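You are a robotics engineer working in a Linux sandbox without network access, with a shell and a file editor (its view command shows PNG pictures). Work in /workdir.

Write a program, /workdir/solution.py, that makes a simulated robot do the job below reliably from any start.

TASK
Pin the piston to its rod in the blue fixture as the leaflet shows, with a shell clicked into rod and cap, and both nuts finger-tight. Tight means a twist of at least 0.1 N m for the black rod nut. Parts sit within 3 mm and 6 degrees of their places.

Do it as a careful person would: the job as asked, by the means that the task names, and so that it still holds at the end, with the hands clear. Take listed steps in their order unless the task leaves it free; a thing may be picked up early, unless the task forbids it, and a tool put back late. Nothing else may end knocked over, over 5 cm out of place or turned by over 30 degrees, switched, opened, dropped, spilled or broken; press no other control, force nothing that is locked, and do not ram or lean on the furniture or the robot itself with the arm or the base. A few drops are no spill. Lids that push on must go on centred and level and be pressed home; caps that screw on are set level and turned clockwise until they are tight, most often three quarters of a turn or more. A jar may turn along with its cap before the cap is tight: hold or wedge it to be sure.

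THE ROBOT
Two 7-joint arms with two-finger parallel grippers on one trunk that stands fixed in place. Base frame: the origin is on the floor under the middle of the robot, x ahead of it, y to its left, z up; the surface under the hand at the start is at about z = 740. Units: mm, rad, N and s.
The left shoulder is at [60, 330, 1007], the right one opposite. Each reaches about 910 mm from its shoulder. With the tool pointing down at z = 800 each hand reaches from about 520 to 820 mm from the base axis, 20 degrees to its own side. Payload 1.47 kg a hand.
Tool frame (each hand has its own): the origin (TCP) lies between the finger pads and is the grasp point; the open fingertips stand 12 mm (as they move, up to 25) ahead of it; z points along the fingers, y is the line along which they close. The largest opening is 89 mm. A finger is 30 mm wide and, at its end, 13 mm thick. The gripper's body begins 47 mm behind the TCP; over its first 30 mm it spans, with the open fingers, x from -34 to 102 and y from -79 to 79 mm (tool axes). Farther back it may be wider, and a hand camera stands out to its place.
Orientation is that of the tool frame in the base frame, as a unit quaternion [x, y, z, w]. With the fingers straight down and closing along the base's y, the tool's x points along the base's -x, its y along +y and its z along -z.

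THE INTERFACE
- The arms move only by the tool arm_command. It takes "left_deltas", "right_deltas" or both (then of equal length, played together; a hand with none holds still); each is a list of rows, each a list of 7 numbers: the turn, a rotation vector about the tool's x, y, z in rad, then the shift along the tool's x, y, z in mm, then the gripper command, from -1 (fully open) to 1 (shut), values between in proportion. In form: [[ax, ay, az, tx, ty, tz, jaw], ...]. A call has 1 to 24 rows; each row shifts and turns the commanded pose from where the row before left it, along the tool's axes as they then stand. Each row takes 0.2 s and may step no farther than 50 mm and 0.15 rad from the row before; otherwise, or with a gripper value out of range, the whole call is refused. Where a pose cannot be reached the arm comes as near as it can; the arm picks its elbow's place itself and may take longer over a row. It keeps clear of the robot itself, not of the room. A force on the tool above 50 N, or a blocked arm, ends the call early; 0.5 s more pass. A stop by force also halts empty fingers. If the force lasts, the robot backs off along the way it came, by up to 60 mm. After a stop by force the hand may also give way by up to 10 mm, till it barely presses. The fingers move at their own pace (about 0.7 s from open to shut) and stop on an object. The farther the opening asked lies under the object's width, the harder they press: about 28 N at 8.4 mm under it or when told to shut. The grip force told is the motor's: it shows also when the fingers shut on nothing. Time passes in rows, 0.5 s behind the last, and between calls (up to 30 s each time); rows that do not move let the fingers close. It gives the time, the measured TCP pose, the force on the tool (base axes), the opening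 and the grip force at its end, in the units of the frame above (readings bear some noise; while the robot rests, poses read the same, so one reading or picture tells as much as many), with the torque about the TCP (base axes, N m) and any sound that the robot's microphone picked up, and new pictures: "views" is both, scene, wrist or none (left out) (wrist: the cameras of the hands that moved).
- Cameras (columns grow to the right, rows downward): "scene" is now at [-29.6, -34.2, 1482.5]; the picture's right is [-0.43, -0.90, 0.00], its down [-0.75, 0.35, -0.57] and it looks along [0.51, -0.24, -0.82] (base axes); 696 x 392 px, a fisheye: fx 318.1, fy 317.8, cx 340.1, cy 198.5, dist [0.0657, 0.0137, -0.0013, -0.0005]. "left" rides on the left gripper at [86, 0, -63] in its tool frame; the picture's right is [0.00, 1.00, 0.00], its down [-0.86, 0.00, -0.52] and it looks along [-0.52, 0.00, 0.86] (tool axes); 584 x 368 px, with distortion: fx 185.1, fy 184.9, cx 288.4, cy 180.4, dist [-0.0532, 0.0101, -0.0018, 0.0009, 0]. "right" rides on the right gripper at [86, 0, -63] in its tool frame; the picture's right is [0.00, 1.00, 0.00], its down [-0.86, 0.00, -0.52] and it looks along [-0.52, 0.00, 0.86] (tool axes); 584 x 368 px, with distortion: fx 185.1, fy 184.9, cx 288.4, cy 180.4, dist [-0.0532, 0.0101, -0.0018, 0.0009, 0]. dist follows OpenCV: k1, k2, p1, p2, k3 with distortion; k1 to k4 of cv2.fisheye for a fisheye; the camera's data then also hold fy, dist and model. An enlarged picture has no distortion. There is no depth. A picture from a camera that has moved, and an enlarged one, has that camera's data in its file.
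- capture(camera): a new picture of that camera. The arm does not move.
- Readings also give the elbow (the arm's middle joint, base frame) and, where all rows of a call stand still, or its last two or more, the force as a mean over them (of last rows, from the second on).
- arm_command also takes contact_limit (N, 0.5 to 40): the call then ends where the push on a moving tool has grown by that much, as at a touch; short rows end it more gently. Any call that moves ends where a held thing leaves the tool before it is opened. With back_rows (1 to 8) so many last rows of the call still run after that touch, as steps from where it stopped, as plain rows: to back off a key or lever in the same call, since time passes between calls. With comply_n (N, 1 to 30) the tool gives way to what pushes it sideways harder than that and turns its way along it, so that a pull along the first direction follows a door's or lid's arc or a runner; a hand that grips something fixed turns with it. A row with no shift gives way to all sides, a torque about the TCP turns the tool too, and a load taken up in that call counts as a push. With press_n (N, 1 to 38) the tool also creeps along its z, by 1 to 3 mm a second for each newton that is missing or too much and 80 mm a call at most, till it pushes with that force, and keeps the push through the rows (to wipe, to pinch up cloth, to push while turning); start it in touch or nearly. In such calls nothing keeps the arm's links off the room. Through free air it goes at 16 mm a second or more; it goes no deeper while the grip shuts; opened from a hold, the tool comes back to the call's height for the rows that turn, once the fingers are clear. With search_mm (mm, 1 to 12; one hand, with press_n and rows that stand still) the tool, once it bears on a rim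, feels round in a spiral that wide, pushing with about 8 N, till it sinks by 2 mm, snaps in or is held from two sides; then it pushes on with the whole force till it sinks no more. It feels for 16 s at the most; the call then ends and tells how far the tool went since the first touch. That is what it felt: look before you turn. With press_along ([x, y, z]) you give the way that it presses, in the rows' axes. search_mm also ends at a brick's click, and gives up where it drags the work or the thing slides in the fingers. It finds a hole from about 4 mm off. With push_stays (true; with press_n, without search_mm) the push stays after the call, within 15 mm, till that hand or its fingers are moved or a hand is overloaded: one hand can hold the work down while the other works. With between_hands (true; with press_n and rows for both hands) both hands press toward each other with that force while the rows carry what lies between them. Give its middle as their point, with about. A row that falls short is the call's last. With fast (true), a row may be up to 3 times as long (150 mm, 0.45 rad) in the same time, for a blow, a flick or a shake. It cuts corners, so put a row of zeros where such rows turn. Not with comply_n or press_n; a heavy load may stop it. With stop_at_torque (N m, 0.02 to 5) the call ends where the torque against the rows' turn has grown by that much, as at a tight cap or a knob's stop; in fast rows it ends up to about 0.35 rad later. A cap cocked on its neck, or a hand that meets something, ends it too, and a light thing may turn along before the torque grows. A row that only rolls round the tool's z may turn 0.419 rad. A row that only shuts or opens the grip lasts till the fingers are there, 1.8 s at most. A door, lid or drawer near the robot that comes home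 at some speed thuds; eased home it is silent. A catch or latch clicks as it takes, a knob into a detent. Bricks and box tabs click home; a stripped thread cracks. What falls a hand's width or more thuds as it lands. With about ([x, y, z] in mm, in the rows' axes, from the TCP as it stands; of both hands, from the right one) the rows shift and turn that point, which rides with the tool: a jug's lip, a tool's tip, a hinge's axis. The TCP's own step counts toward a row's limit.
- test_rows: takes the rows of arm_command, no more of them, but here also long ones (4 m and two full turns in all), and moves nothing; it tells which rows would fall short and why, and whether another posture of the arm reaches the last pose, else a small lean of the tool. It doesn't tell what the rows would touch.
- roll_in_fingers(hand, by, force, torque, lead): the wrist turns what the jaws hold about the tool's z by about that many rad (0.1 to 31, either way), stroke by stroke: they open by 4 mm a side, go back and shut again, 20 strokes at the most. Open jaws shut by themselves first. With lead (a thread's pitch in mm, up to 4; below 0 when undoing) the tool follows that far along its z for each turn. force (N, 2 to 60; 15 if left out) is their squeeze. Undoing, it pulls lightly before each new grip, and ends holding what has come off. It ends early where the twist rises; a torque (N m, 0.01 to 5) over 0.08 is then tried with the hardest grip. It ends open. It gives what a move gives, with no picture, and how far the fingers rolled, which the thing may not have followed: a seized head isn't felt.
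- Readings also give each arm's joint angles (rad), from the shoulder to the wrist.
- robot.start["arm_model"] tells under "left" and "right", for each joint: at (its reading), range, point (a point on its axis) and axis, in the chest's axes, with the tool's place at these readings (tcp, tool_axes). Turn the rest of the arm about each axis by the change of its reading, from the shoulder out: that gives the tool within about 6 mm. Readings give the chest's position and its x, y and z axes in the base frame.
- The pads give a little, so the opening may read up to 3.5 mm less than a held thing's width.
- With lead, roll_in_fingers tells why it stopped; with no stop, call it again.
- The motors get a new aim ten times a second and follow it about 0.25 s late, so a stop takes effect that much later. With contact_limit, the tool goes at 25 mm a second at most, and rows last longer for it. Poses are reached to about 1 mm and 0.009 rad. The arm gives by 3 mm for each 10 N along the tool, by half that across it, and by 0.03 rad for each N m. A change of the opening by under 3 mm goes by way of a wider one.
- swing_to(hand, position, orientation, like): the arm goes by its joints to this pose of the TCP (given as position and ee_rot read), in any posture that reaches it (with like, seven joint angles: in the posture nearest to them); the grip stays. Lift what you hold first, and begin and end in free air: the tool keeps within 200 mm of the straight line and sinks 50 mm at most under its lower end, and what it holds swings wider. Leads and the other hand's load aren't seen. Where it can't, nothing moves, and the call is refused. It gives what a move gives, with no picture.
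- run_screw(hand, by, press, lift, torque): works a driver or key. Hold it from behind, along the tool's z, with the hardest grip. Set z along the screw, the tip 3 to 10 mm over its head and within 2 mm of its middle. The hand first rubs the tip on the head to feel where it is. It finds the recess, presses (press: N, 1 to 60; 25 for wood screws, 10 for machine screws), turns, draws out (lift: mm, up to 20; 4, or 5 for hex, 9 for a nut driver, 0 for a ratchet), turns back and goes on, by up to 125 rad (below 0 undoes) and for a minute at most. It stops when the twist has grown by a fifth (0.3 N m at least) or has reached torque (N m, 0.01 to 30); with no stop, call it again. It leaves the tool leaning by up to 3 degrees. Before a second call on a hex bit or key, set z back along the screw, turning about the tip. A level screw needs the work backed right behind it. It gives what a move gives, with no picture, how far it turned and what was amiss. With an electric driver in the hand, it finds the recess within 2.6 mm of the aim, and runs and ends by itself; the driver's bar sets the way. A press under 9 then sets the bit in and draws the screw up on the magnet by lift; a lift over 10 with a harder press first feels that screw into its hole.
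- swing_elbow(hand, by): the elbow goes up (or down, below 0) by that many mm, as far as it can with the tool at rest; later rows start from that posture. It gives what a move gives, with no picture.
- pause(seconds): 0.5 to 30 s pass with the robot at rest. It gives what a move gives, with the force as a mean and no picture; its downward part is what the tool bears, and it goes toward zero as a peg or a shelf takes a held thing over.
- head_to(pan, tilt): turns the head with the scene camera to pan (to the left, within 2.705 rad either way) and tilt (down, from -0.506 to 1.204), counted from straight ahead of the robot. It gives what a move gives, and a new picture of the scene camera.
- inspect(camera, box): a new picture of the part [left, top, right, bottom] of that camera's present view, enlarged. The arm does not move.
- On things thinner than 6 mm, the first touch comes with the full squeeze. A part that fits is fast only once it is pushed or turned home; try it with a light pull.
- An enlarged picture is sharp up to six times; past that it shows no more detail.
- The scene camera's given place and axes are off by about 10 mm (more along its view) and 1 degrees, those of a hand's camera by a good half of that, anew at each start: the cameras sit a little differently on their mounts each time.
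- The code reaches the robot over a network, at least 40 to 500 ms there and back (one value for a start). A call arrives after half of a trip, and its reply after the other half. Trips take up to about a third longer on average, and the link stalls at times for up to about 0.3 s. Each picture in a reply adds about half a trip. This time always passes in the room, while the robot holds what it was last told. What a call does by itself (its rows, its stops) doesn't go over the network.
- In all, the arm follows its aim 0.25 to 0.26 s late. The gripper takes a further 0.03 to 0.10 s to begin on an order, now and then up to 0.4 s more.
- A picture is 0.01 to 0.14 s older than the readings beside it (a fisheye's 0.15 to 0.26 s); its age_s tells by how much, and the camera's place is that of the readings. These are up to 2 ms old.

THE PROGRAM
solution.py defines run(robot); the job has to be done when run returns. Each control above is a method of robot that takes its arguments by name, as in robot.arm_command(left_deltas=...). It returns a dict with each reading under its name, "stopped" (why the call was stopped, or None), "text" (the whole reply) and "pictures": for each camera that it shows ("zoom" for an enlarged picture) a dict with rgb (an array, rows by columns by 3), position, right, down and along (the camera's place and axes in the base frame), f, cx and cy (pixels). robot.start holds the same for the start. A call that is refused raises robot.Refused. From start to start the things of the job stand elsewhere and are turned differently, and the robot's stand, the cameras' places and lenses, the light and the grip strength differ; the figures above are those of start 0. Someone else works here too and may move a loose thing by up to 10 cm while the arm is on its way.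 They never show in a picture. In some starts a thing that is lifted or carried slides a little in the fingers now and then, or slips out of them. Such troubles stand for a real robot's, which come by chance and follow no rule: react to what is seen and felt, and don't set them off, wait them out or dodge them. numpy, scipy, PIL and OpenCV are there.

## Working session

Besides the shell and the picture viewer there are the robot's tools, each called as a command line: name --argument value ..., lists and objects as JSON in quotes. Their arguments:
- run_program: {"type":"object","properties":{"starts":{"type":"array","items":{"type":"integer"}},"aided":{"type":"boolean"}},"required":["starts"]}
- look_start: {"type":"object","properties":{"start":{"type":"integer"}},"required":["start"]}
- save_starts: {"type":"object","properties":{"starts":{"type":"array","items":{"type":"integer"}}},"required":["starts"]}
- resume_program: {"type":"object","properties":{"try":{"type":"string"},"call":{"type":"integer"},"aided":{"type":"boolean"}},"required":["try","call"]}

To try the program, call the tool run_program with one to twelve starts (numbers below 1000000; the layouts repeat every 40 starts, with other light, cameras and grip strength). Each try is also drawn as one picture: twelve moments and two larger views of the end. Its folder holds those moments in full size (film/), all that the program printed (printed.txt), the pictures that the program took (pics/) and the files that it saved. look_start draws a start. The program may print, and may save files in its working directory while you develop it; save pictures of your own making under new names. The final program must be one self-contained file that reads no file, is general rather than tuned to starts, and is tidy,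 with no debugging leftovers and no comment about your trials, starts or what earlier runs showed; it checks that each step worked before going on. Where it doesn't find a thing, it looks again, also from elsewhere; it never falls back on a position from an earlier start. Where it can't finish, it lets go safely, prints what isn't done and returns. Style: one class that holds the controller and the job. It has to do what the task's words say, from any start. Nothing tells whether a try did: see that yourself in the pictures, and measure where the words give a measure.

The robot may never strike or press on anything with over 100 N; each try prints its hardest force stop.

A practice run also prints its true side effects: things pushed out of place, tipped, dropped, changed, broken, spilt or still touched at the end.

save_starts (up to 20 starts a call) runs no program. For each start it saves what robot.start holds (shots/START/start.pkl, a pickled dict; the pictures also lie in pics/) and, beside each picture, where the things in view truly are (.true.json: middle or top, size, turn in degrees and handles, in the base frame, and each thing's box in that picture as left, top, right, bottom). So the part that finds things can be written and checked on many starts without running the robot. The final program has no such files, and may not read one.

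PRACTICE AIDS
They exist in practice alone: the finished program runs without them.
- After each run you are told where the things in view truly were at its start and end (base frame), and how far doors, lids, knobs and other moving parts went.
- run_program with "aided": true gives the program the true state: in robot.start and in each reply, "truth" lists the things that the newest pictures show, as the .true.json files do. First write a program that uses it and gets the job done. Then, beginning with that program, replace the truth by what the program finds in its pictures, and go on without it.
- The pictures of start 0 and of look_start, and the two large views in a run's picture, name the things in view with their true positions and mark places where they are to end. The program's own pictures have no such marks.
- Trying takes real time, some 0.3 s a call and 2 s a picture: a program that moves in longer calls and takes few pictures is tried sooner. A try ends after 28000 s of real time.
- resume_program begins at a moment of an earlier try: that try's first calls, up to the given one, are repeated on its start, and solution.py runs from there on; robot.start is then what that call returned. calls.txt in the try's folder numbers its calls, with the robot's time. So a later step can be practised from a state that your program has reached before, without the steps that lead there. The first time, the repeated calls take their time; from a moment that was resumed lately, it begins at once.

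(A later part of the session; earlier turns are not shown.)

```bash
cd /workdir && cat dev/state.py dev/off.py dev/o_all.py dev/t_all.py dev/sum.sh dev/seg.sh dev/ed.py
```

```text
exec(open('/workdir/dev/off.py').read())
def from_state(run,label,q=None):
    """offline job in the state of a snapshot"""
    import re
    st=pickle.load(open(f'/workdir/runs/{run}/state_{label}.pkl','rb')); s=int(run.split('start')[1])
    j=Off(Fake(s%40)); j.bench=st['bench']; K={p.name:p.kind for p in j.parts}
    j.parts=[Record(**{**vars(j.parts[0]),'number':i,'name':n,'pose':T,'seated':se,'kind':cap_kind(True) if c=='both' else K[n]}) for i,(n,T,se,c) in enumerate(st['parts'])]
    j.surveyed=True; j.begun={k:j.parts[v[0]] for k,v in st.get('begun',{}).items() if v}
    if q is None: q=[l for l in pickle.load(open(f'/workdir/runs/{run}/log.pkl','rb')) if l['n']<=st['ncall']][-1]['q']
    j.robot.q=np.array(q); j.robot.gap=89 if not st.get('held') else st['held'][2]['width']
    if st.get('held'):
        i,T,g=st['held']; j.held=j.parts[i]; j.held.in_hand=T; j.grip=Record(**g); j.robot.width=j.grip.width; j.jaw=1.
    j.reply={**j.reply,**j.robot.rep()}; j.aimed=j.tool()
    return j
exec(open('/workdir/dev/fake.py').read())
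import traceback
def desc(T):
    z=T[:3,2]; x=T[:3,0]; return f"t{np.degrees(np.arccos(np.clip(-z[2],-1,1))):.0f}a{np.degrees(np.arctan2(z[1],z[0])) if z[2]>-.999 else np.degrees(np.arctan2(x[1],x[0])):.0f}{'U' if x[2]>-.01 else 'D'}"
class Off(PistonJob):
    line=''
    def note(s,*a): pass
    def survey(s):
        s.face(apply(s.bench,(-190,30,0)),[(0, tilt, distance) for distance in (450, 410, 370) for tilt in (15, 5)]); s.set_gap(89); s.surveyed=True
    def measure(s,part,spread,*a,**k):
        if part is s.held: part.in_hand=twist(s.random.normal(0,[.3,.1,.3,.002,.006,.002]))@part.in_hand
        return Record(in_hand=part.in_hand,pose=s.load() if part is s.held else part.pose,share=.9,count=500)
    def pick(s,part,plan):
        s.robot.want=plan.grip.width; s.line+=f' {plan.cost:.0f}{plan.grip.name[:2]}:{desc(plan.way[1])}'+('>L' if plan.laying is not None else '>'+desc(plan.put[-2])); super().pick(part,plan)
    def set_gap(s,gap):
        s.robot.width=getattr(s.robot,'want',None) if gap==0 else None
        s.robot.want=None if gap==0 else getattr(s.robot,'want',None)
        super().set_gap(gap)
    def feel(s,target,limit,step=1.5):
        if limit==8 and s.held and s.held.name=='piston': target=s.aim(s.bench@PISTON_SEAT)
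        s.go([target],20); s.snapped=True; return False
    def press(s,*a,**k): s.reply['text']='it sank'
    def detour(s,a,b,m):
        t=time.time(); r=super().detour(a,b,m); s.line+=f' {"D" if s.held else "d"}{len(r) if r else 0}'+('' if m==14 else f'({m})'); return r
def job(s):
    j=Off(Fake(s)); j.bench=bench0(s); TP=true_parts(truth0(s))
    for p in list(j.parts):
        k=[i for i,(n,T) in enumerate(TP) if n==p.name]
        if k: p.pose=TP.pop(k[0])[1]
        else: j.parts=[q for q in j.parts if q is not p]
    return j
def whole(s):
    j=job(s); t0=time.time()
    for label, step in [('room', j.make_room), ('piston', j.seat_piston), ('rod', j.seat_rod), ('pin', j.seat_pin), ('push', j.push_pin), ('shell1', j.line_rod), ('shell2', j.line_cap), ('cap', j.seat_cap),
                            ('nut1', lambda: j.screw_nut('left')), ('nut2', lambda: j.screw_nut('right')), ('nut3', lambda: j.screw_nut('left'))]:
        j.line+=' |'+label
        for k in range(4):
            try:
                if j.held: j.robot.want=j.grip.width
                j.recover(); j.survey(); step(); break
            except Exception as e:
                j.line+=' TROUBLE '+repr(e)+traceback.format_exc()[-400:]*(not isinstance(e,RuntimeError)); j.distrust_grip()
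        else:
            j.line+=' FAIL'; break
    print(s,j.line,f'{time.time()-t0:.0f}s n{j.robot.n}',flush=True); return j
exec(open('/workdir/dev/off.py').read())
for s in map(int,sys.argv[1:]): whole(s)
TRIES = 5
def run(robot):
    j = Dev(robot); t0 = time.time()
    try: j.work()
    except Exception as e:
        print(traceback.format_exc()); tell(repr(e))
    j.dump(); print('wall', time.time() - t0, 'cpu', time.process_time())
#!/bin/bash
# usage: sum.sh RUNNUMBER : troubles by step
for d in $(ls -d runs/$1_start* | sort -t t -k3 -n); do echo -n "${d#*start}: "; grep -E "Trouble|== snapshot|Not done|is done|Error|thud|pop|crack" $d/trace.txt | sed -E 's/^ *\[([0-9]+)\].*heard: ([a-z, ]*).*/{\1 \2}/; s/== snapshot trouble([0-9]+).*/@\1/; s/== snapshot (seat_|line_)?([a-z_]*)([0-9]+) .*/|\2/; s/Trouble: (the )?//; s/Not done.*/NOT DONE/' | tr '\n' ' ' | sed 's/|lambda/|nut/g; s/|make_room//'; echo; done
#!/bin/bash
# usage: seg.sh RUN FROM TO : all trace lines between two call numbers
sed 's/  */ /g; s/; the commanded pose[^|]*//; s/\[ /[/g; s/ \]/]/g; s/, .press_along.: \[[^]]*\]//; s/.contact_limit.: /lim /; s/stopped in row/row/' runs/$1/trace.txt | awk -v a=$2 -v b=$3 '{ if (match($0,/^ ?\[[0-9]+\]/)) { n=substr($0,RSTART,RLENGTH); gsub(/[^0-9]/,"",n); cur=n+0 } if (cur>=a && cur<=b && $0 !~ /inspect/) print }' | cut -c1-${W:-200}
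class Ed:
    def __init__(s,p): s.p='/workdir/src/'+p if '/' not in p else p; s.s=open(s.p).read()
    def rep(s,a,b):
        assert s.s.count(a)==1,(s.s.count(a),a); s.s=s.s.replace(a,b); return s
    def cut(s,a,z,b):
        """replace from a up to (not including) z"""
        assert s.s.count(a)==1,(s.s.count(a),a); i=s.s.index(a); j=s.s.index(z,i+1) if z else len(s.s); s.s=s.s[:i]+b+s.s[j:]; return s
    def __enter__(s): return s
    def __exit__(s,t,*a):
        if t is None: open(s.p,'w').write(s.s)
```

```bash
cd /workdir && cat src/e_job.py
```

```text
# ---------------------------------------------------------------- the job

PARKED = shift(380, 380, 1100)
ROBOT_ITSELF = blocks([block(-90, 40, -50, 50, 700, 1600), block(-100, 500, 250, 480, 1050, 1450),
                       block(-50, 150, 240, 420, 700, 1300), block(-100, 160, -500, 500, 600, 740)])
LITTER = blocks([block(-290, 125, -227, 320, 0, 40)])
LANE = blocks([block(-200, 0, -45, 45, 0, 40)])
STANDOFF, LIFT, TRIES = 65, 40, 10
TIGHT = 0.2     # N m
LOOKOUTS = (-190, 30), (-150, -110), (-150, 150), (-250, 0)
ON_TABLE, IN_HAND, SLID = (4, 4, 0.3, 0.2, 0.2, 5), (0.4, 0.3, 0.4, 0.4, 0.6, 0.4), (2, 0.4, 2, 2, 4, 2)
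HUNG = (0.8, 1, 0.15, 0.1, 0.3, 0.6)
SEATS = dict(   # where a part comes from, its play on the way, and how far off it may sit; in mm and degrees
    piston=((-56, 0, 0), (2, 2, 0.2, 0.2, 0.2, 3), (2, 2.5, 2, 2, 2, 4)),
    rod=((0, 0, 20), (1, 1.5, 0.5, 0.5, 0.7, 1), (3, 3, 2, 2, 2, 4)),
    pin=((-20, 0, 0), (3, 1, 1, 0.1, 1, 1), (9, 3, 3, 9, 5, 5)),
    cap=((0, 0, -35), (1, 1, 1, 1, 1, 1), (2.5, 2.5, 2, 2.5, 4, 4)))
WAYS_UP = [(turn(Z, azimuth) @ turn(Y, tilt))[:3, Z] for azimuth, tilt in
           ((0, 0), (180, 37), (90, 37), (-90, 37), (-45, 45), (135, 20), (-135, 20), (90, 9), (180, 90))]


def rows_along(corners, step, jaw):
    poses = densify(np.array([corners]), step, 0.13)[0]
    return [[*np.roll(untwist(inv(a) @ b), 3).tolist(), jaw] for a, b in zip(poses, poses[1:])]


def lowering(poses):
    """Paths that lower a part to these poses."""
    return np.stack([shift(z=LIFT) @ poses, poses], 1)


class PistonJob:
    """Drives the right arm through the leaflet's steps. Whatever goes wrong in a step raises RuntimeError."""

    def __init__(self, robot):
        self.robot, self.reply = robot, robot.start
        self.arm = make_arm(robot.start)
        self.lens = robot.start['pictures']['right']
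        self.correction = np.eye(4)     # from the camera's given pose to its true one
        self.biases = []                # from the tool's reading to its pose in each picture
        self.aimed = self.tool()        # where the tool comes to rest under the present command
        self.jaw = -1.0
        self.way_out = []               # poses by which the hand leaves the work that it is at
        self.bench = None               # pose of the fixture
        self.surveyed = False           # whether all that lies on the table is known
        self.held = self.grip = None
        self.snapped = False
        self.random = np.random.default_rng(0)
        kinds = dict(piston=piston_kind(), rod=rod_kind(), pin=pin_kind(), cap=cap_kind(), shell=shell_kind(),
                     nut=nut_kind())
        self.parts = [Record(number=number, name=name, kind=kinds[name], pose=None, in_hand=None, place=None)
                      for number, name in enumerate(('piston', 'rod', 'cap', 'pin', 'shell', 'shell', 'nut', 'nut'))]
        self.piston, self.rod, self.cap, self.pin = self.parts[:4]

    # ------------------------------------------------------------ controller

    def call(self, control, **arguments):
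        reply = getattr(self.robot, control)(**arguments)
        self.reply = {**self.reply, **reply}
        self.snapped |= 'snap' in reply['text']
        return reply

    def act(self, control, **arguments):
        """Moves the robot and watches the load; tells why the move was stopped, if it was."""
        reply = self.call(control, **arguments)
        self.aimed = self.tool()
        if self.held and (self.gap() < self.grip.width - 5 or 'left the tool' in reply['text']
                          or 'thud' in reply['text']):
            raise RuntimeError(f'the {self.held.name} has slipped')
        return reply['stopped']

    def reading(self, hand='right'):
        return frame(self.reply[f'{hand}_position'], Rotation.from_quat(self.reply[f'{hand}_ee_rot']).as_matrix())

    def bias(self):
        return np.median(self.biases or [np.zeros(6)], 0)

    def tool(self):
        return compound(self.bias(), self.reading())

    def joints(self):
        return np.array(self.reply['right_joint angles'])

    def gap(self):
        return float(np.clip(self.reply['right_finger_gap'], 0, WIDEST))

    def send(self, rows, hand='right', **options):
        for first in range(0, len(rows), 24):
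            stopped = self.act('arm_command', **{f'{hand}_deltas': rows[first:first + 24]}, **options)
            if stopped:
                return stopped
        return None

    def go(self, corners, step, **options):
        """Goes straight from corner to corner. After slow moves the reading's scatter is averaged out."""
        stopped = self.send(rows_along([self.aimed, *corners], step, self.jaw), **options)
        error = untwist(inv(corners[-1]) @ self.tool())
        if not stopped and step < 6 and norm(error[:3]) < 1.6:
            self.aimed = corners[-1] @ twist(0.4 * error)
        return stopped

    def move(self, *corners, step=40):
        """Goes through the corners and makes sure of arriving."""
        for _ in range(2):
            stopped = self.go(corners, step)
            distance, angle = offset(self.tool(), corners[-1])
            if stopped or distance > 25:
                raise RuntimeError(f'a move ended {distance:.0f} mm short ({stopped})')
            if distance < 5 and angle < 2:
                return
            corners = corners[-1:]
        raise RuntimeError('the arm does not reach its aim')

    def glide(self, target):
        """Goes straight to a target, the last bit in short legs that take out the arm's lag."""
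        way = densify(np.array([[self.aimed, target]]), 1)[0]
        for short, step in ((7, 12), (3.5, 4), (0, 4)):
            if short == 0 or len(way) > short + 2:
                self.move(way[-1 - int(short)], step=step)

    def feel(self, target, limit, step=1.5):
        """Goes gently toward the target; tells whether a touch ended the move."""
        return bool(self.go([target], step, contact_limit=limit))

    def press(self, direction, force, seconds, **options):
        along = (np.array(direction, float) @ self.tool()[:3, :3]).tolist()
        self.send([[0, 0, 0, 0, 0, 0, self.jaw]] * round(5 * seconds), press_n=force, press_along=along, **options)

    def set_gap(self, gap):
        self.jaw, aimed = float(np.clip(1 - 2 * gap / WIDEST, -1, 1)), self.aimed
        self.send([[0, 0, 0, 0, 0, 0, self.jaw]])
        if offset(aimed, self.aimed)[0] < 1.6:
            self.aimed = aimed

    def swing(self, *postures):
        """Goes by the joints through the postures, in pieces so short that the robot cannot choose another way."""
        for start, end in zip([self.joints(), *postures], postures):
            change = abs((end - start) * (1, 1, 1, 1, 1, 1, 0.6)).max()
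            for joints in np.linspace(start, end, int(change / 0.3 + 0.75) + 1)[1:]:
                pose = forward(self.arm, joints[None])[0][0]
                try:
                    stopped = self.act('swing_to', hand='right', position=pose[:3, 3].tolist(), like=joints.tolist(),
                                       orientation=Rotation.from_matrix(pose[:3, :3]).as_quat().tolist())
                except self.robot.Refused:
                    stopped = self.go([pose], 20)
                if stopped or abs(self.joints() - joints).max() > 1.2:
                    raise RuntimeError(f'a swing went astray ({stopped})')

    # ------------------------------------------------------------ finding a way

    def furniture(self):
        return [(SURROUNDINGS, self.bench), (FIXTURE.boxes, self.bench), (PIN_HOLDER.boxes, self.bench @ HOLDER),
                (ROBOT_ITSELF, np.eye(4))]

    def obstacles(self, without=(), aloft=False):
        """All that the hand must keep clear of; aloft, or before a survey, that is all low on the table."""
        parts = [(part.kind.boxes, part.pose) for part in self.parts
                 if part.pose is not None and part is not self.held and part not in without]
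        return gather(self.furniture() + parts + [(LITTER, self.bench)] * (aloft or not self.surveyed))

    def hand_and_load(self):
        load = [(self.held.kind.boxes, self.held.in_hand)] if self.held else []
        return gather([(hand_boxes(round(self.gap())), np.eye(4)), *load])

    def in_free_air(self, poses, margin):
        """Whether the hand and its load are clear of everything, and the load is over the table's free part."""
        free = clearance(poses, self.hand_and_load(), self.obstacles(aloft=True), far=margin + 1) > margin
        x, y, _ = np.moveaxis(apply(inv(self.bench), poses[..., :3, 3]), -1, 0)
        return free & (x > MAT[0] + 15) & (y < MAT[3] + 15) if self.held else free

    def gateways(self, pose, joints, margin):
        """Places in free air to which straight ways lead from a pose, with their joint angles and distances."""
        lengths, fixed = np.arange(0, 241, 10), self.obstacles()
        righting = np.cross(pose[:3, Z], (0, 0, -1)) / 150
        steps = [np.r_[direction, 0, 0, 0] for direction in (-pose[:3, Z], *WAYS_UP)]
        steps += [np.r_[direction, righting] for direction in WAYS_UP[:3]]
        ways = np.array([[compound(length * step, pose) for length in lengths] for step in steps])
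        track, kept = follow(self.arm, np.tile(joints, (len(ways), 1)), ways)
        margins, room = ease(self.arm, track, fixed), clearance(ways, self.hand_and_load(), fixed, far=6)
        kept &= (margins > np.minimum(margins[..., :1], 0) - 0.1).all(0) & (room > room[:, :1] - 2)
        free = np.logical_and.accumulate(kept, 1) & (margins.min(0) > 0) & self.in_free_air(ways, margin + 4)
        free &= np.cumsum(free, 1) % 5 == 1
        free[1:, 0] = False
        return ways[free], track[free], lengths[free.nonzero()[1]]

    def passable(self, tracks, margin, by_rows=False):
        """Which of these dense tracks of joint angles the arm can run through with its load."""
        good = ease(self.arm, tracks, self.obstacles())[:3 if by_rows else 2].min((0, 2)) > 0
        for some in (np.s_[3::6], np.s_[:]):
            if good.any():
                tools = forward(self.arm, tracks[good, some].reshape(-1, 7))[0]
                good[good] = self.in_free_air(tools, margin).reshape(good.sum(), -1).all(1)
        return good

    def swingable(self, starts, ends, margin):
        return self.passable(np.linspace(starts, ends, 36, axis=1), margin)

    def detour(self, start, end, margin):
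        """Postures, one or two, by way of which the arm can swing from start to end; None if none are found."""
        first, last = forward(self.arm, np.array([start, end]))[0][:, :3, 3]
        for spread in (0.15, 0.4, 0.8):
            shares = self.random.uniform(0.2, 0.8, (120, 1))
            vias = start + shares * (end - start) + self.random.normal(0, spread, (120, 7))
            aims = forward(self.arm, vias)[0]
            aims[:, :3, 3] = first + shares * (last - first) + self.random.normal((0, 0, 40), 70, (120, 3))
            vias = pursue(self.arm, vias, aims, 4)[0]
            vias = vias[ease(self.arm, vias, self.obstacles()).min(0) > 0.3]
            if not len(vias):
                continue
            near, far = (vias[self.swingable(joints + 0 * vias, vias, margin)] for joints in (start, end))
            if len(near) and len(far):
                between = norm(near[:, None] - far, axis=2)
                length = norm(near - start, axis=1)[:, None] + between + 0.5 * (between > 0) + norm(far - end, axis=1)
                i, j = np.unravel_index(np.argsort(length, axis=None)[:60], length.shape)
                for k in np.flatnonzero(self.swingable(near[i], far[j], margin)):
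                    return [near[i[k]], far[j[k]]] if between[i[k], j[k]] else [near[i[k]]]
        return None

    def route(self, target, joints, margin):
        """A way to the target: the gateways out and in, and the postures between them unless rows lead across."""
        outs, starts, away = self.gateways(self.tool(), self.joints(), margin)
        ins, ends, back = self.gateways(target, joints, margin)
        length = away[:, None] + 0.5 * norm(outs[:, None, :3, 3] - ins[:, :3, 3], axis=2) + back
        pairs = np.array(np.unravel_index(np.argsort(length, axis=None), length.shape))
        for first in range(0, min(length.size, 160), 20):
            i, j = pairs[:, first:first + 20]
            tracks, kept = follow(self.arm, starts[i], densify(np.stack([outs[i], ins[j]], 1), 15, 0.08))
            straight = kept.all(1) & (abs(tracks[:, -1] - ends[j]).max(1) < 0.2)
            if straight.any():
                for k in np.flatnonzero(straight)[self.passable(tracks[straight], margin, by_rows=True)]:
                    return outs[i[k]], ins[j[k]], []
            for k in np.flatnonzero(self.swingable(starts[i], ends[j], margin)):
                return outs[i[k]], ins[j[k]], [starts[i[k]], ends[j[k]]]
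        for i, j in pairs.T[:length.size // 2 + 1:length.size // 10 + 1]:
            vias = self.detour(starts[i], ends[j], margin)
            if vias:
                return outs[i], ins[j], [starts[i], *vias, ends[j]]
        return None

    def travel(self, target, joints):
        """Brings the hand through free air to the target, arriving in the given posture."""
        step = 25 if self.held else 40
        for margin in (14, 14, 10, 10, 6):
            found = self.route(target, joints, margin)
            if not found:
                continue
            out, gateway, postures = found
            if not postures:
                self.move(out, gateway, target, step=step)
                return
            if offset(self.tool(), out)[0] > 4:
                self.move(out, step=step)
            self.swing(*postures)
            if max(offset(self.tool(), target)) > 4:
                self.move(target, step=step)
            return
        raise RuntimeError('no clear way leads there')

    # ------------------------------------------------------------ looking

    def take(self, reply, camera):
        view = make_view(reply['pictures'][camera], self.correction, self.gap())
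        reading, before = self.reading(), self.bias()
        self.biases.append(untwist(frame(view.tool[:3, 3] - reading[:3, 3], view.tool[:3, :3] @ reading[:3, :3].T)))
        self.aimed = compound(self.bias() - before, self.aimed)
        return view

    def look(self, points, margin=8):
        """An enlarged picture that holds the points, with so many mm around them."""
        lens = self.lens
        wide = Record(camera=self.tool() @ CAMERA @ self.correction, f=lens['f'], centre=(lens['cx'], lens['cy']),
                      bend=lens['dist'])
        pixels, size = project(wide, points), np.array(lens['rgb'].shape[1::-1])
        half = np.maximum(np.ptp(pixels, axis=0) / 2 + margin * magnification(wide, np.mean(points, 0)), size / 14)
        half = np.minimum(half, size / 2 - 1)
        middle = np.clip((pixels.min(0) + pixels.max(0)) / 2, half, size - 1 - half)
        box = np.r_[middle - half, middle + half].round().astype(int).tolist()
        return self.take(self.call('inspect', camera='right', box=box), 'zoom')

    def face(self, point, stances):
        """Points the camera at a place from the first easy one of the (azimuth, tilt, distance) stances."""
        poses = np.array([frame(point, (hand_axes(azimuth, tilt) @ CAMERA)[:3, :3]) @ shift(z=-distance) @ inv(CAMERA)
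                          for azimuth, tilt, distance in stances])
        fixed = self.obstacles()
        cost, joints = best_postures(self.arm, poses[:, None], fixed, self.joints())
        cost += 0.3 * np.arange(len(poses))
        cost[clearance(poses, self.hand_and_load(), fixed) < 19] = np.inf
        if np.isfinite(cost.min()):
            self.travel(poses[cost.argmin()], joints[cost.argmin()])
        return np.isfinite(cost.min())

    def screens(self, view, without=()):
        """What may hide a part in this view."""
        things = [(finger_shapes(view.gap).whole, view.tool), (FIXTURE.shape, self.bench),
                  (PIN_HOLDER.shape, self.bench @ HOLDER)]
        for part in self.parts:
            pose = view.tool @ part.in_hand if part is self.held else part.pose
            if pose is not None and part not in without:
                things.append((part.kind.shape, pose))
        return things

    # ------------------------------------------------------------ getting ready

    def park_left_arm(self):
        start = self.reading('left')
        for _ in range(2):
            self.send(rows_along([self.reading('left'), frame(PARKED[:3, 3], start[:3, :3])], 45, -1.0), hand='left')
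            if self.reading('left')[Y, 3] > PARKED[Y, 3] - 30:
                return
        raise RuntimeError('the left arm does not get out of the way')

    def find_bench(self):
        view = make_view(self.lens, self.correction, WIDEST)
        for x, y in ((0, 0), (60, 60), (-60, 60), (0, 60)):
            if x or y:
                self.move(shift(x, y) @ self.tool())
                view = self.take(self.call('capture', camera='right'), 'right')
            self.bench = find_mat(view)
            if self.bench is not None:
                return
        raise RuntimeError('the mat with the fixture is not to be seen')

    def sight_fixture(self):
        """Fits the fixture, wherever the camera's error puts it in the picture."""
        view = self.look(apply(self.bench, FIXTURE.shape.points), margin=22)
        screens = [(finger_shapes(view.gap).whole, view.tool)]
        pose, _ = slide(view, FIXTURE.shape, self.bench, 35, screens)
        result = fit([view], FIXTURE.shape, pose, (15, 15, 15, 2, 2, 2), lambda _: screens, basis=pose,
                     reaches=(5, 3.5, 2.5, 1.6, 1, 0.7))
        return view, result

    def sight_fingers(self):
        shapes = finger_shapes(round(self.gap(), 1))
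        view = self.look(apply(self.tool(), shapes.plates.points), margin=4)
        pose = view.camera @ inv(CAMERA @ self.correction)
        pose, _ = slide(view, shapes.plates, pose, 4, [(shapes.links, pose)])
        return view, fit([view], shapes.plates, pose, (3, 3, 3, 0.3, 0.3, 0.3), lambda _: [(shapes.links, pose)],
                         basis=pose, reaches=(1.2, 0.8, 0.5, 0.4))

    def calibrate(self):
        """Finds the fixture and the camera's true place on the hand."""
        sightings, fingers, misfit = [], [], np.inf
        for azimuth, tilt in ((0, 45), (-60, 45), (-90, 15), (60, 15), (0, 5), (-30, 25), (30, 35), (-60, 0)):
            stances = [(azimuth * share, tilt + more, distance) for share in (1, 0.7) for more in (0, -10, 10)
                       for distance in (260, 310)]
            if not self.face(apply(self.bench, (0, 0, 70)), stances):
                continue
            view, result = self.sight_fixture()
            if result.share > 0.5:
                sightings = [(view, result), *(seen for seen in sightings if seen[1].share > 0.8 * result.share)]
                self.correction, self.bench, misfit = solve_camera(sightings, fingers, self.bench)
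            if len(sightings) >= 5 and misfit < 2:
                break
        else:
            raise RuntimeError('the fixture cannot be measured')
        for y in (40, 110, -30):
            self.face(apply(self.bench, (-110, y, 0)), [(0, 25, 230), (0, 10, 230), (-40, 20, 230)])
            for gap in (WIDEST, 30):
                self.set_gap(gap)
                view, result = self.sight_fingers()
                if result.share > 0.5:
                    fingers.append((view, result))
            self.set_gap(WIDEST)
            if fingers:
                break
        self.correction, self.bench, _ = solve_camera(sightings, fingers, self.bench)

    # ------------------------------------------------------------ finding the parts

    def find_parts(self, view, wanted):
        """Checks that the wanted parts lie where they were, and searches the view for those that do not."""
        maps, screens = colour_maps(view, self.bench), self.screens(view, without=wanted)
        holder = screens.pop(2)
        for shape, pose in screens:
            blank_out(maps, view, shape, pose)
        fixed, level = gather(self.furniture()), self.bench[Z, 3]

        def accept(part, results):
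            best = max(results, key=lambda result: result.merit, default=None)
            part.pose = settled(part.kind, best.pose, level) if best and best.merit > 0.35 and best.share > 0.6 else None
            if part.pose is not None:
                screens.append((part.kind.shape, part.pose))
                blank_out(maps, view, *screens[-1])

        screens.append(holder)
        for part in wanted:
            last = self.bench @ HOLDER @ shift(z=27.5) if part.pose is None and part.name == 'pin' else part.pose
            accept(part, [] if last is None else [judge(view, part.kind, last, maps, screens)])
        blank_out(maps, view, *holder)
        for part in wanted:
            if part.pose is None:
                results = []
                for pose, unusual in candidates(view, part.kind, maps, screens, level):
                    if clearance(shift(z=4) @ pose, part.kind.boxes, fixed) > -5:
                        results.append(judge(view, part.kind, pose, maps, screens))
                        results[-1].merit *= 0.75 if unusual else 1
                accept(part, results)

    def overlook(self, x, y):
        stances = [(0, tilt, distance) for distance in (450, 410, 370) for tilt in (15, 5)]
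        return self.face(apply(self.bench, (x, y, 0)), stances)

    def survey(self):
        """Brings the places of the loose parts up to date, looking from elsewhere while one is missing."""
        wanted = self.loose(seen=False)
        for lookout in LOOKOUTS:
            if wanted and self.overlook(*lookout):
                self.set_gap(WIDEST)
                views = [self.look(apply(self.bench, [(a, b, 0) for a in xs for b in ys]), margin=0)
                         for xs in ((-290, -60), (-110, 125)) for ys in ((-215, 80), (20, 320))]
                self.find_parts(join_views(views), wanted)
                wanted = [part for part in wanted if part.pose is None]
        self.surveyed = True

    def loose(self, seen=True):
        return [part for part in self.parts if not part.place and (part.pose is not None or not seen)]

    def measure(self, part, spread, moves=(np.eye(4),), reach=6):
        """Fits a part from close by; spread tells how far it may be from where it is thought to be.

        Failing that it is sought within reach of where the moves take it, a held part's in the tool's axes.
        """
        held, shape = part is self.held, part.kind.shape
        extent = [self.load()] if held else [part.pose, *(part.pose @ move for move in moves)]
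        view = self.look(np.concatenate([apply(pose, shape.points) for pose in extent]), margin=reach + 2)
        screens, plane = self.screens(view, without=[part]), None if held else np.eye(3)[Z]
        poses = [view.tool @ move @ part.in_hand if held else part.pose @ move for move in moves]
        slid = sorted((slide(view, shape, pose, reach, screens, plane) for pose in poses), key=lambda found: -found[1])
        starts = [(view.tool @ part.in_hand if held else part.pose, spread)]
        starts += [(pose, SLID if held else spread) for pose, _ in slid[:6]]
        results = [fit([view], shape, *start, lambda _: screens, view.tool if held else None,
                       reaches=(2.5, 1.6, 1, 0.6, 0.4)) for start in starts]
        for result in results:
            result.share *= min(1, result.count / (0.4 * results[0].count + 1))
            result.in_hand = inv(view.tool) @ result.pose
        return max(results, key=lambda result: result.share + 0.06 * (result is results[0]))
```

```bash
cd /workdir && cat src/f_handling.py
```

```text
    # ------------------------------------------------------------ choosing grips

    @staticmethod
    def cramp(ways, gaps, fixed, least):
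        """The cost of the hand's nearness to things along each way, at its opening; infinite where it would touch."""
        cost = np.full(len(ways), np.inf)
        table, others = (Record(pose=fixed.pose[some], half=fixed.half[some]) for some in (np.s_[:1], np.s_[1:]))
        for gap in np.unique(gaps):
            hand, left = hand_boxes(gap), np.flatnonzero(gaps == gap)
            left = left[clearance(ways[left], hand, table, far=2).min(1) > least]
            left = left[clearance(ways[left, 0], hand, others, far=2) > least]
            if len(left):
                room = clearance(densify(ways[left], 14), hand, others, far=10).min(1)
                cost[left] = np.where(room > least, 3 * (1 - room / 10) ** 2, np.inf)
        return cost

    def options(self, part, paths, grips, picking=False, ignoring=(), least=1.0):
        """For each path and each grip, the cheapest way of the tool, with its cost and its first joint angles.

        A path leads the part from free air to where it rests; for picking it is run backward.
        """
        fixed = self.obstacles(without=[part, *ignoring])
        holds = part.kind.symmetry @ np.array([grip.pose for grip in grips])[:, None]
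        ways = paths[:, None, None, ::-1] @ holds[:, :, None]
        shape, ways = ways.shape[:3], ways.reshape(-1, *paths.shape[1:])
        ways = np.concatenate([ways[:, :1] @ shift(z=-STANDOFF), ways], 1)
        cost, widths, openings = (np.broadcast_to(column[:, None], shape).flatten() for column in
                                  np.array([(grip.cost, grip.width, grip.opening) for grip in grips]).T)
        cost += self.cramp(ways[:, 1::-1], openings, fixed, least)
        good = np.isfinite(cost)
        cost[good] += self.cramp(ways[good, 1:], widths[good], fixed, least)
        good, joints = np.isfinite(cost), np.zeros((len(ways), 7))
        ways = ways if picking else ways[:, ::-1]
        if good.any():
            effort, joints[good] = best_postures(self.arm, ways[good], fixed, self.joints(), 0.05 * least)
            cost[good] += effort
        best = cost.reshape(shape).argmin(2) + np.arange(0, len(ways), shape[2]).reshape(shape[:2])
        return Record(cost=cost[best], ways=ways[best], joints=joints[best])

    def free_spots(self, part, for_long=False):
        """Places on the mat where the part can be laid down with room for the hand, the best first."""
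        spots = apply(self.bench, [(x, y, 20) for x in range(-230, 41, 15) for y in range(-140, 181, 15)])
        fixed = gather([(self.obstacles(without=[part]), np.eye(4))] + [(LANE, self.bench)] * for_long)
        room = point_distance(spots, Record(pose=fixed.pose[1:], half=fixed.half[1:])).min(1)
        merit = np.minimum(room, part.kind.size / 2 + 45) - 0.08 * norm(spots - (480, -270, TABLE), axis=1)
        for _ in range(4):
            spot = spots[merit.argmax()]
            merit[norm(spots - spot, axis=1) < 60] = -np.inf
            yield frame((*spot[:2], self.bench[Z, 3]))

    def layings(self, part, spot, rests):
        """Paths that lay the part down at the spot, clear of other things."""
        kind = part.kind
        poses = np.array([spot @ turn(Z, yaw) @ shift(*-apply(rest, kind.middle)[:2]) @ rest
                          for rest in rests for yaw in headings(kind, rest, 30)])
        poses = poses[clearance(shift(z=12) @ poses, kind.boxes, self.obstacles(without=[part])) > 10]
        return lowering(poses)

    def plan(self, part, paths, grips, ignoring=(), regrips=True):
        """How to pick the part up, and where to lay it down first if that grip is not among those that serve a path."""
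        every = part.kind.grips
        picks = self.options(part, lowering(part.pose[None]), every, True, ignoring)
        puts = self.options(part, paths, every, False, ignoring)
        direct = np.where([grips in (None, grip.name) for grip in every], puts.cost.min(0), np.inf)
        if np.isinf(picks.cost).all() or np.isinf(direct).all():
            return None
        total, laying = picks.cost[0] + direct, None
        for spot in self.free_spots(part) if regrips and total.min() > 14 else ():
            layings = self.layings(part, spot, part.kind.rests)
            if not len(layings):
                continue
            there, ahead = self.options(part, layings, every).cost, direct
            for _ in range(2):
                onward = there + (there + ahead).min(1, keepdims=True) + 3
                ahead = np.minimum(direct, onward.min(0))
            totals = picks.cost + onward
            if totals.min() < total.min():
                total, laying = totals.min(0), layings[totals.min(1).argmin()]
            if total.min() < 22:
                break
        best = total.argmin()
        return Record(cost=total[best], grip=every[best], way=picks.ways[0, best], joints=picks.joints[0, best],
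                      laying=laying, put=puts.ways[puts.cost[:, best].argmin(), best]) if np.isfinite(total[best]) else None

    def in_the_way(self, part, paths, grips):
        """The loose part that most hinders bringing this one along a path."""
        loose = [other for other in self.loose() if other is not part]
        plan = self.plan(part, paths, grips, loose)
        if not plan or not loose:
            raise RuntimeError(f'no grip was found for the {part.name}')
        poses = np.concatenate([densify(way[None], 15)[0] for way in (plan.way, plan.put)])
        hand = hand_boxes(plan.grip.opening)
        return min(loose, key=lambda other: clearance(poses, hand, gather([(other.kind.boxes, other.pose)])).min())

    # ------------------------------------------------------------ handling parts

    def aim(self, pose):
        """Where the tool must be for the held part to have this pose."""
        return pose @ inv(self.held.in_hand)

    def load(self):
        """Where the held part is."""
        return self.tool() @ self.held.in_hand

    def locate(self, part, spread, within=8, share=0.55):
        """Brings the pose of a part that is not in the hand up to date."""
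        seen = self.measure(part, spread)
        if seen.share < share or offset(seen.pose, part.pose)[0] > within:
            raise RuntimeError(f'the {part.name} is not where it should be')
        part.pose = seen.pose

    def grasp(self, part, grip):
        """Goes in from the standoff and shuts the fingers on the part."""
        aim = part.pose @ grip.pose
        self.way_out = [aim @ shift(z=-STANDOFF)]
        self.glide(aim @ shift(z=-35))
        if self.feel(aim @ shift(z=-3), 5, step=5) or self.feel(aim, 5):
            if offset(self.tool(), aim)[0] > 3:
                raise RuntimeError(f'the fingers met something on their way to the {part.name}')
            self.move(shift(z=1) @ self.aimed)
        self.set_gap(0)
        if not -4.5 < self.gap() - grip.width < 3:
            self.set_gap(grip.opening)
            raise RuntimeError(f'the fingers missed the {part.name}')
        error = untwist(inv(self.tool()) @ aim) * (1, 0, 1, 0, 1, 0)
        self.held, self.grip, part.in_hand, self.way_out = part, grip, twist(error) @ inv(grip.pose), []

    def pick(self, part, plan):
        """Takes a close look at the part, grips it and lifts it."""
        part.pose, self.grip = plan.way[1] @ inv(plan.grip.pose), plan.grip
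        self.set_gap(plan.grip.opening)
        self.travel(plan.way[0], plan.joints)
        self.locate(part, ON_TABLE)
        self.grasp(part, plan.grip)
        self.move(*self.aimed @ inv(plan.way[1]) @ plan.way[2:], step=15)
        self.check_load()

    def take_back(self, part, path, grips):
        """Draws a part that does not sit right out of its place, along the path by which it came."""
        offered = [grip for grip in part.kind.grips if grips in (None, grip.name)]
        picks = self.options(part, np.array([[*path[:-1], part.pose]]), offered, picking=True)
        best = picks.cost.argmin()
        if np.isinf(picks.cost[0, best]):
            raise RuntimeError(f'the fingers cannot get at the {part.name}')
        self.pick(part, Record(grip=offered[best], way=picks.ways[0, best], joints=picks.joints[0, best]))

    def approach(self, part, path, grips):
        """Brings the empty hand to the start of a part's path with the easiest of the grips, and gives that grip."""
        ways = self.options(part, np.array([path]), grips)
        best = ways.cost.argmin()
        if np.isinf(ways.cost[0, best]):
            raise RuntimeError(f'the fingers cannot get at the {part.name}')
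        start = ways.ways[0, best, 0]
        self.set_gap(grips[best].opening)
        self.travel(start, ways.joints[0, best])
        self.way_out = [start]
        return inv(path[0]) @ start

    def distrust_grip(self):
        """Makes the grip that was last chosen, and those like it, less likely to be chosen again."""
        for kind in {id(part.kind): part.kind for part in self.parts}.values():
            if any(grip is self.grip for grip in kind.grips):
                for grip in kind.grips:
                    grip.cost += 1.5 * any(offset(grip.pose, like)[1] < 12 for like in kind.symmetry @ self.grip.pose)

    def check_load(self):
        """Measures how the part lies in the hand; gives how far (mm, degrees) that is from what was thought."""
        part, before = self.held, self.held.in_hand
        near = [turn(Y, angle) for angle in (0, -4, 4, -9, 9)]
        seen = self.measure(part, IN_HAND, near)
        if seen.share < 0.65:
            far = [frame(depth * CAMERA[:3, Z]) @ turn(Y, angle)
                   for depth in range(-16, 41, 8) for angle in range(-90, 91, 10)]
            part.in_hand = self.measure(part, IN_HAND, far, reach=40).in_hand
            seen = max(seen, self.measure(part, IN_HAND, near), key=lambda result: result.share)
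        part.in_hand = seen.in_hand if seen.share > 0.5 else before
        if seen.share <= 0.5:
            raise RuntimeError(f'the {part.name} does not show in the hand')
        return offset(before, part.in_hand)

    def carry(self, paths):
        """Carries the held part to the start of the easiest of the paths, and gives that path."""
        part = self.held
        for _ in range(3):
            grip = Record(**{**vars(self.grip), 'pose': inv(part.in_hand), 'cost': 0.0})
            puts = self.options(part, paths, [grip], least=-1)
            best = puts.cost.argmin()
            if np.isinf(puts.cost[best]):
                break
            part.in_hand = inv(puts.ways[best, 0, 0]) @ paths[best, 0]
            self.travel(puts.ways[best, 0, 0], puts.joints[best, 0])
            if max(self.check_load()) < 3:
                self.way_out = [self.aim(pose) for pose in paths[best, -2::-1]]
                return paths[best]
        raise RuntimeError(f'the {part.name} lies badly in the hand')

    def check_grip(self):
        """Makes sure that the held part has not slid so far that it could not be worked with."""
        holds = self.held.kind.symmetry @ self.grip.pose
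        distance, angle = min((offset(inv(self.held.in_hand), hold) for hold in holds), key=sum)
        if distance > 7 or angle > 35:
            raise RuntimeError(f'the {self.held.name} has slid in the fingers')

    def release(self):
        self.held.pose, self.held = self.load(), None
        self.way_out = [self.aimed @ shift(z=-STANDOFF)]
        self.set_gap(self.grip.opening)

    def back_off(self):
        way, self.way_out = self.way_out, []
        if way:
            self.move(*way, step=15)

    def set_down(self, paths):
        part, place = self.held, self.carry(paths)[-1]
        if self.feel(self.aim(shift(z=6) @ place), 5, step=5):
            raise RuntimeError(f'something lies where the {part.name} was to be laid')
        self.feel(self.aim(shift(z=-4) @ place), 2, step=1)
        self.release()
        part.pose = place
        self.back_off()

    def bring(self, part, paths, grips=None, nested=False):
        """Gets the part into the hand with a grip that serves one of the paths, regripping on the table as needed."""
        for _ in range(6):
            if part.pose is None:
                raise RuntimeError(f'the {part.name} is not to be seen')
            plan = self.plan(part, paths, grips)
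            if plan:
                self.pick(part, plan)
                if plan.laying is None:
                    return
                self.set_down(plan.laying[None])
            elif nested:
                break
            elif part.pose[Z, :3] @ part.kind.rests[0][Z, :3] > 0.9 or not self.tip_over(part):
                self.clear_away(self.in_the_way(part, paths, grips))
            self.survey()
        raise RuntimeError(f'the {part.name} cannot be gripped as it must be')

    def clear_away(self, part):
        """Lays the part, right side up, where there is room."""
        paths = self.layings(part, next(self.free_spots(part, for_long=True)), part.kind.rests[:1])
        self.bring(part, paths, nested=True)
        self.set_down(paths)

    def tip_over(self, part):
        """Lets go of a fallen part just above the table, as nearly right side up as the hand can hold it."""
        kind, spot = part.kind, next(self.free_spots(part))
        for lean, height in ((0, 7), (25, 7), (40, 7), (25, 14), (40, 14), (55, 7), (55, 14), (100, 7), (100, 14)):
            rests = [resting(kind.shape, turn(axis, lean) @ kind.rests[0], height) for axis in (X, Y)]
            paths = self.layings(part, spot, rests)
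            plan = self.plan(part, paths, None, regrips=False)
            if plan:
                self.pick(part, plan)
                self.set_down(paths)
                return True
        return False

    def set_down_by_touch(self):
        """Lowers a part whose pose in the hand is not known onto a free spot, and lets go where it touches."""
        part, spot = self.held, next(self.free_spots(self.held))
        poses = np.array([shift(z=part.kind.size + 40) @ spot @ hand_axes(azimuth, tilt)
                          for azimuth in range(0, 360, 30) for tilt in (0, 20)])
        ways = np.stack([poses, shift(z=-part.kind.size) @ poses], 1)
        cost, joints = best_postures(self.arm, ways, self.obstacles(), self.joints())
        above = poses[cost.argmin()]
        self.travel(above, joints[cost.argmin()])
        self.feel(shift(z=-part.kind.size - 12) @ above, 3, step=4)
        self.release()
        part.pose, self.surveyed, self.way_out = None, False, [above]
        self.back_off()

    def recover(self):
        """Frees the hand after a step has gone wrong; what it still holds is laid down."""
        part, self.held = self.held, None
        if part:
            self.set_gap(0)
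            if self.gap() > self.grip.width - 4.5:
                self.held, part.place = part, None
            elif not part.place:
                part.pose, self.surveyed = None, False
        self.back_off()
        if self.held:
            try:
                self.check_load()
                spots = self.free_spots(part)
                self.set_down(np.concatenate([self.layings(part, spot, part.kind.rests) for spot in spots]))
            except RuntimeError:
                if not self.held or self.gap() < self.grip.width - 4.5:
                    raise
                self.back_off()
                self.set_down_by_touch()
```

```bash
cd /workdir && cat src/g_steps.py src/h_whole.py src/z_run.py
```

```text
    # ------------------------------------------------------------ fitting parts

    def placed(self, place):
        """The part that has been brought to a place, if any."""
        return next((part for part in self.parts if part.place == place), None)

    def spare(self, name):
        """A loose part of that name, if possible one that is in sight."""
        return min((part for part in self.loose(seen=False) if part.name == name), key=lambda part: part.pose is None)

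    def fetch(self, part, place, path, grips=None, host=None):
        """Clears a path of loose things and brings the part to its start."""
        paths = np.array([path])
        for other in self.loose():
            boxes = gather([(other.kind.boxes, other.pose)])
            if other not in (part, host) and clearance(densify(paths, 15), part.kind.boxes, boxes).min() < 8:
                self.clear_away(other)
        if part.place:
            self.take_back(part, path, grips)
        else:
            self.bring(part, paths, grips)
        self.check_grip()
        self.carry(paths)
        self.check_grip()
        part.place, part.pose = place, path[-1]

    def insert(self, pose, along, mouth, enough):
        """Slides the held part along a direction to within enough of a pose.

        Where it meets the rim at the mouth, so far before that pose, it is tried again a little aside.
        """
        def left():
            return (pose - self.load())[:3, 3] @ along

        for up, aside in 1.4 * np.array([(0, 0), (1, 0), (-1, 0), (0, 1), (0, -1), (1, 1), (1, -1), (-1, 1), (-1, -1)]):
            target = frame(up * np.cross(along, pose[:3, Y]) + aside * pose[:3, Y]) @ pose
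            self.glide(self.aim(frame(-(mouth + 4) * along) @ target))
            if self.feel(self.aim(target), 5) and enough < left() < mouth - 4:
                self.feel(self.aim(target), 12)
            if left() < enough:
                return
            self.move(frame((left() - mouth - 4) * along) @ self.aimed, step=5)
            self.check_load()
            self.check_grip()
        raise RuntimeError(f'the {self.held.name} does not go in')

    def confirm(self, part, spread, moves):
        """Gives the pose of a part that was brought to its place; if it is not there, it counts as loose again."""
        seen = self.measure(part, spread, moves)
        if seen.share < 0.65:
            part.pose, part.place, self.surveyed = None, None, False
            raise RuntimeError(f'the {part.name} is not where it was set')
        return seen.pose

    def sits(self, part, seat):
        """Whether a look shows the part on its seat; it is sought all along its way in."""
        if not part.place:
            return False
        way_in, spread, limits = SEATS[part.name]
        stances = [(azimuth, tilt, distance) for distance in (210, 260) for tilt in (45, 30) for azimuth in (0, -25)]
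        self.face(apply(seat, part.kind.middle), stances)
        part.pose = seat
        part.pose = self.confirm(part, spread, densify(np.array([[np.eye(4), shift(*way_in)]]), 7)[0])
        error = abs(untwist(inv(seat) @ part.pose))
        return (np.r_[error[:3], np.degrees(error[3:])] < limits).all()

    def leave(self, part, seat):
        """Lets go of the part and makes sure that it sits."""
        self.release()
        self.back_off()
        if not self.sits(part, seat):
            raise RuntimeError(f'the {part.name} does not sit right')

    def join(self, host, part, pose):
        host.kind = joined(host.kind, part.kind, pose)
        self.parts.remove(part)

    # ------------------------------------------------------------ the leaflet's steps

    def make_room(self):
        """Moves aside the parts that could hardly be got at once the rod stands in the fixture."""
        loose = self.loose()
        self.parts += [Record(kind=part.kind, pose=self.bench @ seat) for part, seat in
                       ((self.piston, PISTON_SEAT), (self.rod, ROD_SEAT))]
        costs = [self.options(part, lowering(part.pose[None]), part.kind.grips, True, loose).cost for part in loose]
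        del self.parts[-2:]
        for part, cost in zip(loose, costs):
            if part.name in ('cap', 'shell', 'nut') and (cost < 11).sum() < 3:
                self.clear_away(part)
                self.survey()

    def seat_piston(self):
        piston, seat = self.piston, self.bench @ PISTON_SEAT
        if self.sits(piston, seat):
            return
        self.fetch(piston, 'at the stop', [seat @ shift(-75, 0, 42), seat @ shift(-62, 0, 2), seat @ shift(-1, 0, 1.5)])
        self.move(self.aim(seat @ shift(-62, 0, 2)), step=15)
        self.glide(self.aim(seat @ shift(-35, 0, 1.8)))
        self.feel(self.aim(seat @ shift(-5, 0, 1.8)), 12, step=4)
        self.feel(shift(z=-5) @ self.aimed, 3, step=1)
        self.feel(shift(x=12) @ self.aimed, 8, step=1)
        if offset(self.load(), seat)[0] > 6:
            raise RuntimeError('the piston does not come to its stop')
        self.leave(piston, seat)

    def seat_rod(self):
        rod, seat = self.rod, self.bench @ ROD_SEAT
        if self.sits(rod, seat):
            return
        self.fetch(rod, 'on the arms', [seat @ shift(-50, 0, 52), seat @ shift(0, 0, 45), seat])
        self.move(self.aim(seat @ shift(0, 0, 45)), step=15)
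        x, y, _ = apply(inv(seat), self.piston.pose[:3, 3])
        for aside in (0, 1.3, -1.3, 2.6, -2.6):
            lean = turn(Y, -np.degrees((x + aside) / ROD_LENGTH))
            self.glide(self.aim(seat @ shift(0, y / 2, 32) @ lean))
            if not self.feel(self.aim(seat @ shift(0, y / 2, 14) @ lean), 4):
                break
        self.feel(self.aim(seat @ shift(0, y / 2, -4) @ lean), 6)
        if offset(self.load(), seat)[0] > 3:
            self.check_load()
        if offset(self.load(), seat)[0] > 5:
            raise RuntimeError('the rod does not go down between the bosses')
        self.leave(rod, seat)

    def pin_seat(self):
        return frame(apply(self.piston.pose @ inv(PISTON_SEAT), PIN_SEAT[:3, 3]), self.bench[:3, :3])

    def seat_pin(self):
        pin, seat = self.pin, self.pin_seat() @ shift(-24)
        if self.sits(pin, seat):
            return
        self.fetch(pin, 'in the bore', [seat @ shift(-63, 0, 20), seat @ shift(-48), seat @ shift(-1)], 'end')
        self.move(self.aim(seat @ shift(-48)), step=15)
        self.insert(seat, seat[:3, X], mouth=34, enough=5)
        self.leave(pin, seat)

    def push_pin(self):
        pin, seat = self.pin, self.pin_seat()
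        push = self.approach(pin, [pin.pose @ shift(-12), seat @ shift(-6.5)], pin_pushes())
        self.glide(self.way_out[0])
        self.way_out.append(self.way_out[0] @ shift(z=-STANDOFF))
        self.feel(seat @ shift(6.5) @ push, 15)
        pushed = self.tool() @ inv(push)
        self.back_off()
        if apply(inv(seat), pushed[:3, 3])[X] < -4.5:
            raise RuntimeError('the pin does not go home')
        pin.pose = seat

    def set_shell(self, host, spread):
        shell = self.spare('shell')
        self.fetch(shell, host.name, [host.pose @ shift(z=70), host.pose @ shift(z=6.5)], 'edges', host)
        self.locate(host, spread)
        self.glide(self.aim(host.pose @ shift(z=15)))
        self.snapped = False
        self.feel(self.aim(host.pose), 3, step=1)
        if offset(self.load(), host.pose)[0] > 12:
            raise RuntimeError(f'the shell does not go into the {host.name}')
        self.release()
        self.back_off()

    def click_shell(self, host, spread):
        """Sets a shell into the hollow of the rod or the cap and presses it home with the shut fingertips."""
        if not self.placed(host.name):
            self.set_shell(host, spread)
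        shell = self.placed(host.name)
        shell.pose = host.pose @ shift(z=1)
        press = self.approach(shell, lowering(host.pose[None])[0], shell_presses())
        self.locate(host, spread)
        shell.pose = host.pose @ shift(z=1)
        self.confirm(shell, (1, 1, 1, 5, 1, 1), [np.eye(4)])
        for force in (5, 8, 14, 20, 8, 30):
            self.glide(host.pose @ shift(z=8) @ press)
            self.feel(host.pose @ shift(z=-5 - force / 3) @ press, force)
            self.move(*self.way_out, step=15)
            self.locate(host, spread)
            if self.snapped:
                self.join(host, shell, np.eye(4))
                return
        raise RuntimeError(f'the shell has not clicked into the {host.name}')

    def line_rod(self):
        self.click_shell(self.rod, HUNG)

    def line_cap(self):
        cap = self.cap
        if cap.pose is None:
            raise RuntimeError('the cap is not to be seen')
        if not self.placed(cap.name):
            shell = self.spare('shell')
            edges = [grip for grip in shell.kind.grips if grip.name == 'edges']
            ways = self.options(shell, lowering(shift(z=6.5) @ cap.pose[None]), edges)
            if cap.pose[Z, Z] < 0.9 or ways.cost.min() > 12:
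                self.clear_away(cap)
                self.survey()
        self.click_shell(cap, ON_TABLE)

    def seat_cap(self):
        cap, rod = self.cap, self.rod
        if not self.sits(cap, rod.pose @ OVERTURNED):
            self.fetch(cap, 'on the studs', [shift(z=60) @ rod.pose @ OVERTURNED, rod.pose @ OVERTURNED])
            self.locate(rod, HUNG)
            self.insert(shift(z=-4) @ rod.pose @ OVERTURNED, -rod.pose[:3, Z], mouth=STUD_LENGTH + 4, enough=6.5)
            self.leave(cap, rod.pose @ OVERTURNED)
        self.join(rod, cap, OVERTURNED)

    def nut_seat(self, stud):
        return self.rod.pose @ shift(0, STUD_SPREAD if stud == 'left' else -STUD_SPREAD, CAP_HEIGHT)

    def set_nut(self, stud):
        """Slips a nut over the stud's tip, down to where the thread begins."""
        nut = self.spare('nut')
        self.fetch(nut, stud, [self.nut_seat(stud) @ shift(z=height) for height in (LIFT, THREAD)], 'flats')
        self.locate(self.rod, HUNG)
        start = self.nut_seat(stud) @ shift(z=THREAD)
        self.glide(self.aim(start @ shift(z=10)))
        self.feel(self.aim(start @ shift(z=-4)), 2, step=1)
        if (self.load() - start)[Z, 3] > 2:
            self.press((0, 0, -1), 4, 0.6, search_mm=4)
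            if (self.load() - start)[Z, 3] > 2.5:
                raise RuntimeError(f'the nut does not go onto the {stud} stud')
        self.release()
        self.back_off()
        nut.pose = start

    def nut_height(self, stud):
        """How high the nut on this stud is seen above the cap."""
        moves = [shift(z=height) @ turn(Z, angle) for height in (0, -4, 4) for angle in (0, 20, 40)]
        return (self.confirm(self.placed(stud), (0.7, 0.7, 2, 0.3, 0.3, 20), moves) - self.nut_seat(stud))[Z, 3]

    def screw_nut(self, stud):
        """Runs a nut down its stud until the twist at the wrist shows that it is tight."""
        if not self.placed(stud):
            self.set_nut(stud)
        nut, seat = self.placed(stud), self.nut_seat(stud)
        flats = [grip for grip in nut.kind.grips if grip.name == 'flats']
        grip = self.approach(nut, lowering(nut.pose[None])[0], flats)
        height = self.nut_height(stud)
        if abs(height - (nut.pose - seat)[Z, 3]) < 2.5:
            height = (nut.pose - seat)[Z, 3]
        self.glide(seat @ shift(z=height + 12) @ grip)
        for _ in range(6):
            if self.feel(seat @ shift(z=height) @ grip, 5):
                raise RuntimeError(f'the fingers met something on their way to the {stud} nut')
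            self.act('roll_in_fingers', hand='right', by=min(18, (height + 1) * 2 * np.pi / PITCH), lead=PITCH,
                     torque=TIGHT)
            height = max(0.0, height - self.reply['fingers rolled'] * PITCH / (2 * np.pi))
            nut.pose, report = seat @ shift(z=height), self.reply['text']
            if 'stopped' in report:
                break
        self.set_gap(24)
        self.back_off()
        if self.nut_height(stud) > 2.5 or 'rose to the torque' not in report:
            raise RuntimeError(f'the {stud} nut is not tight')
        nut.pose = seat

    # ------------------------------------------------------------ the whole job

    def get_ready(self):
        self.find_bench()
        self.park_left_arm()
        self.calibrate()

    def attempt(self, step):
        """Tries a step until it works, freeing the hand and looking round again after each mishap."""
        for _ in range(TRIES):
            try:
                if step != self.get_ready:
                    self.recover()
                    self.survey()
                step()
                return True
            except (RuntimeError, self.robot.Refused) as trouble:
                print(f'Trouble: {trouble}.')
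                self.distrust_grip()
        return False

    def stand_clear(self):
        """Lets go of what is still held and lifts the hand well away from the work."""
        for _ in range(3):
            try:
                self.recover()
                self.overlook(*LOOKOUTS[0])
                return
            except (RuntimeError, self.robot.Refused) as trouble:
                print(f'Trouble: {trouble}.')
        self.held = None
        self.set_gap(WIDEST)

    def work(self):
        steps = {'finding the fixture': self.get_ready, 'making room': self.make_room,
                 'seating the piston': self.seat_piston,
                 'hanging the rod': self.seat_rod, 'setting the pin in': self.seat_pin,
                 'pushing the pin home': self.push_pin, "clicking in the rod's shell": self.line_rod,
                 "clicking in the cap's shell": self.line_cap, 'fitting the cap': self.seat_cap,
                 'tightening the left nut': lambda: self.screw_nut('left'),
                 'tightening the right nut': lambda: self.screw_nut('right'),
                 'checking the left nut': lambda: self.screw_nut('left')}
        left = list(steps)
        while left and self.attempt(steps[left[0]]):
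            left.pop(0)
        if self.bench is not None:
            self.stand_clear()
        print(f"Not done: {', '.join(left)}." if left else 'The job is done.')


def run(robot):
    PistonJob(robot).work()
```

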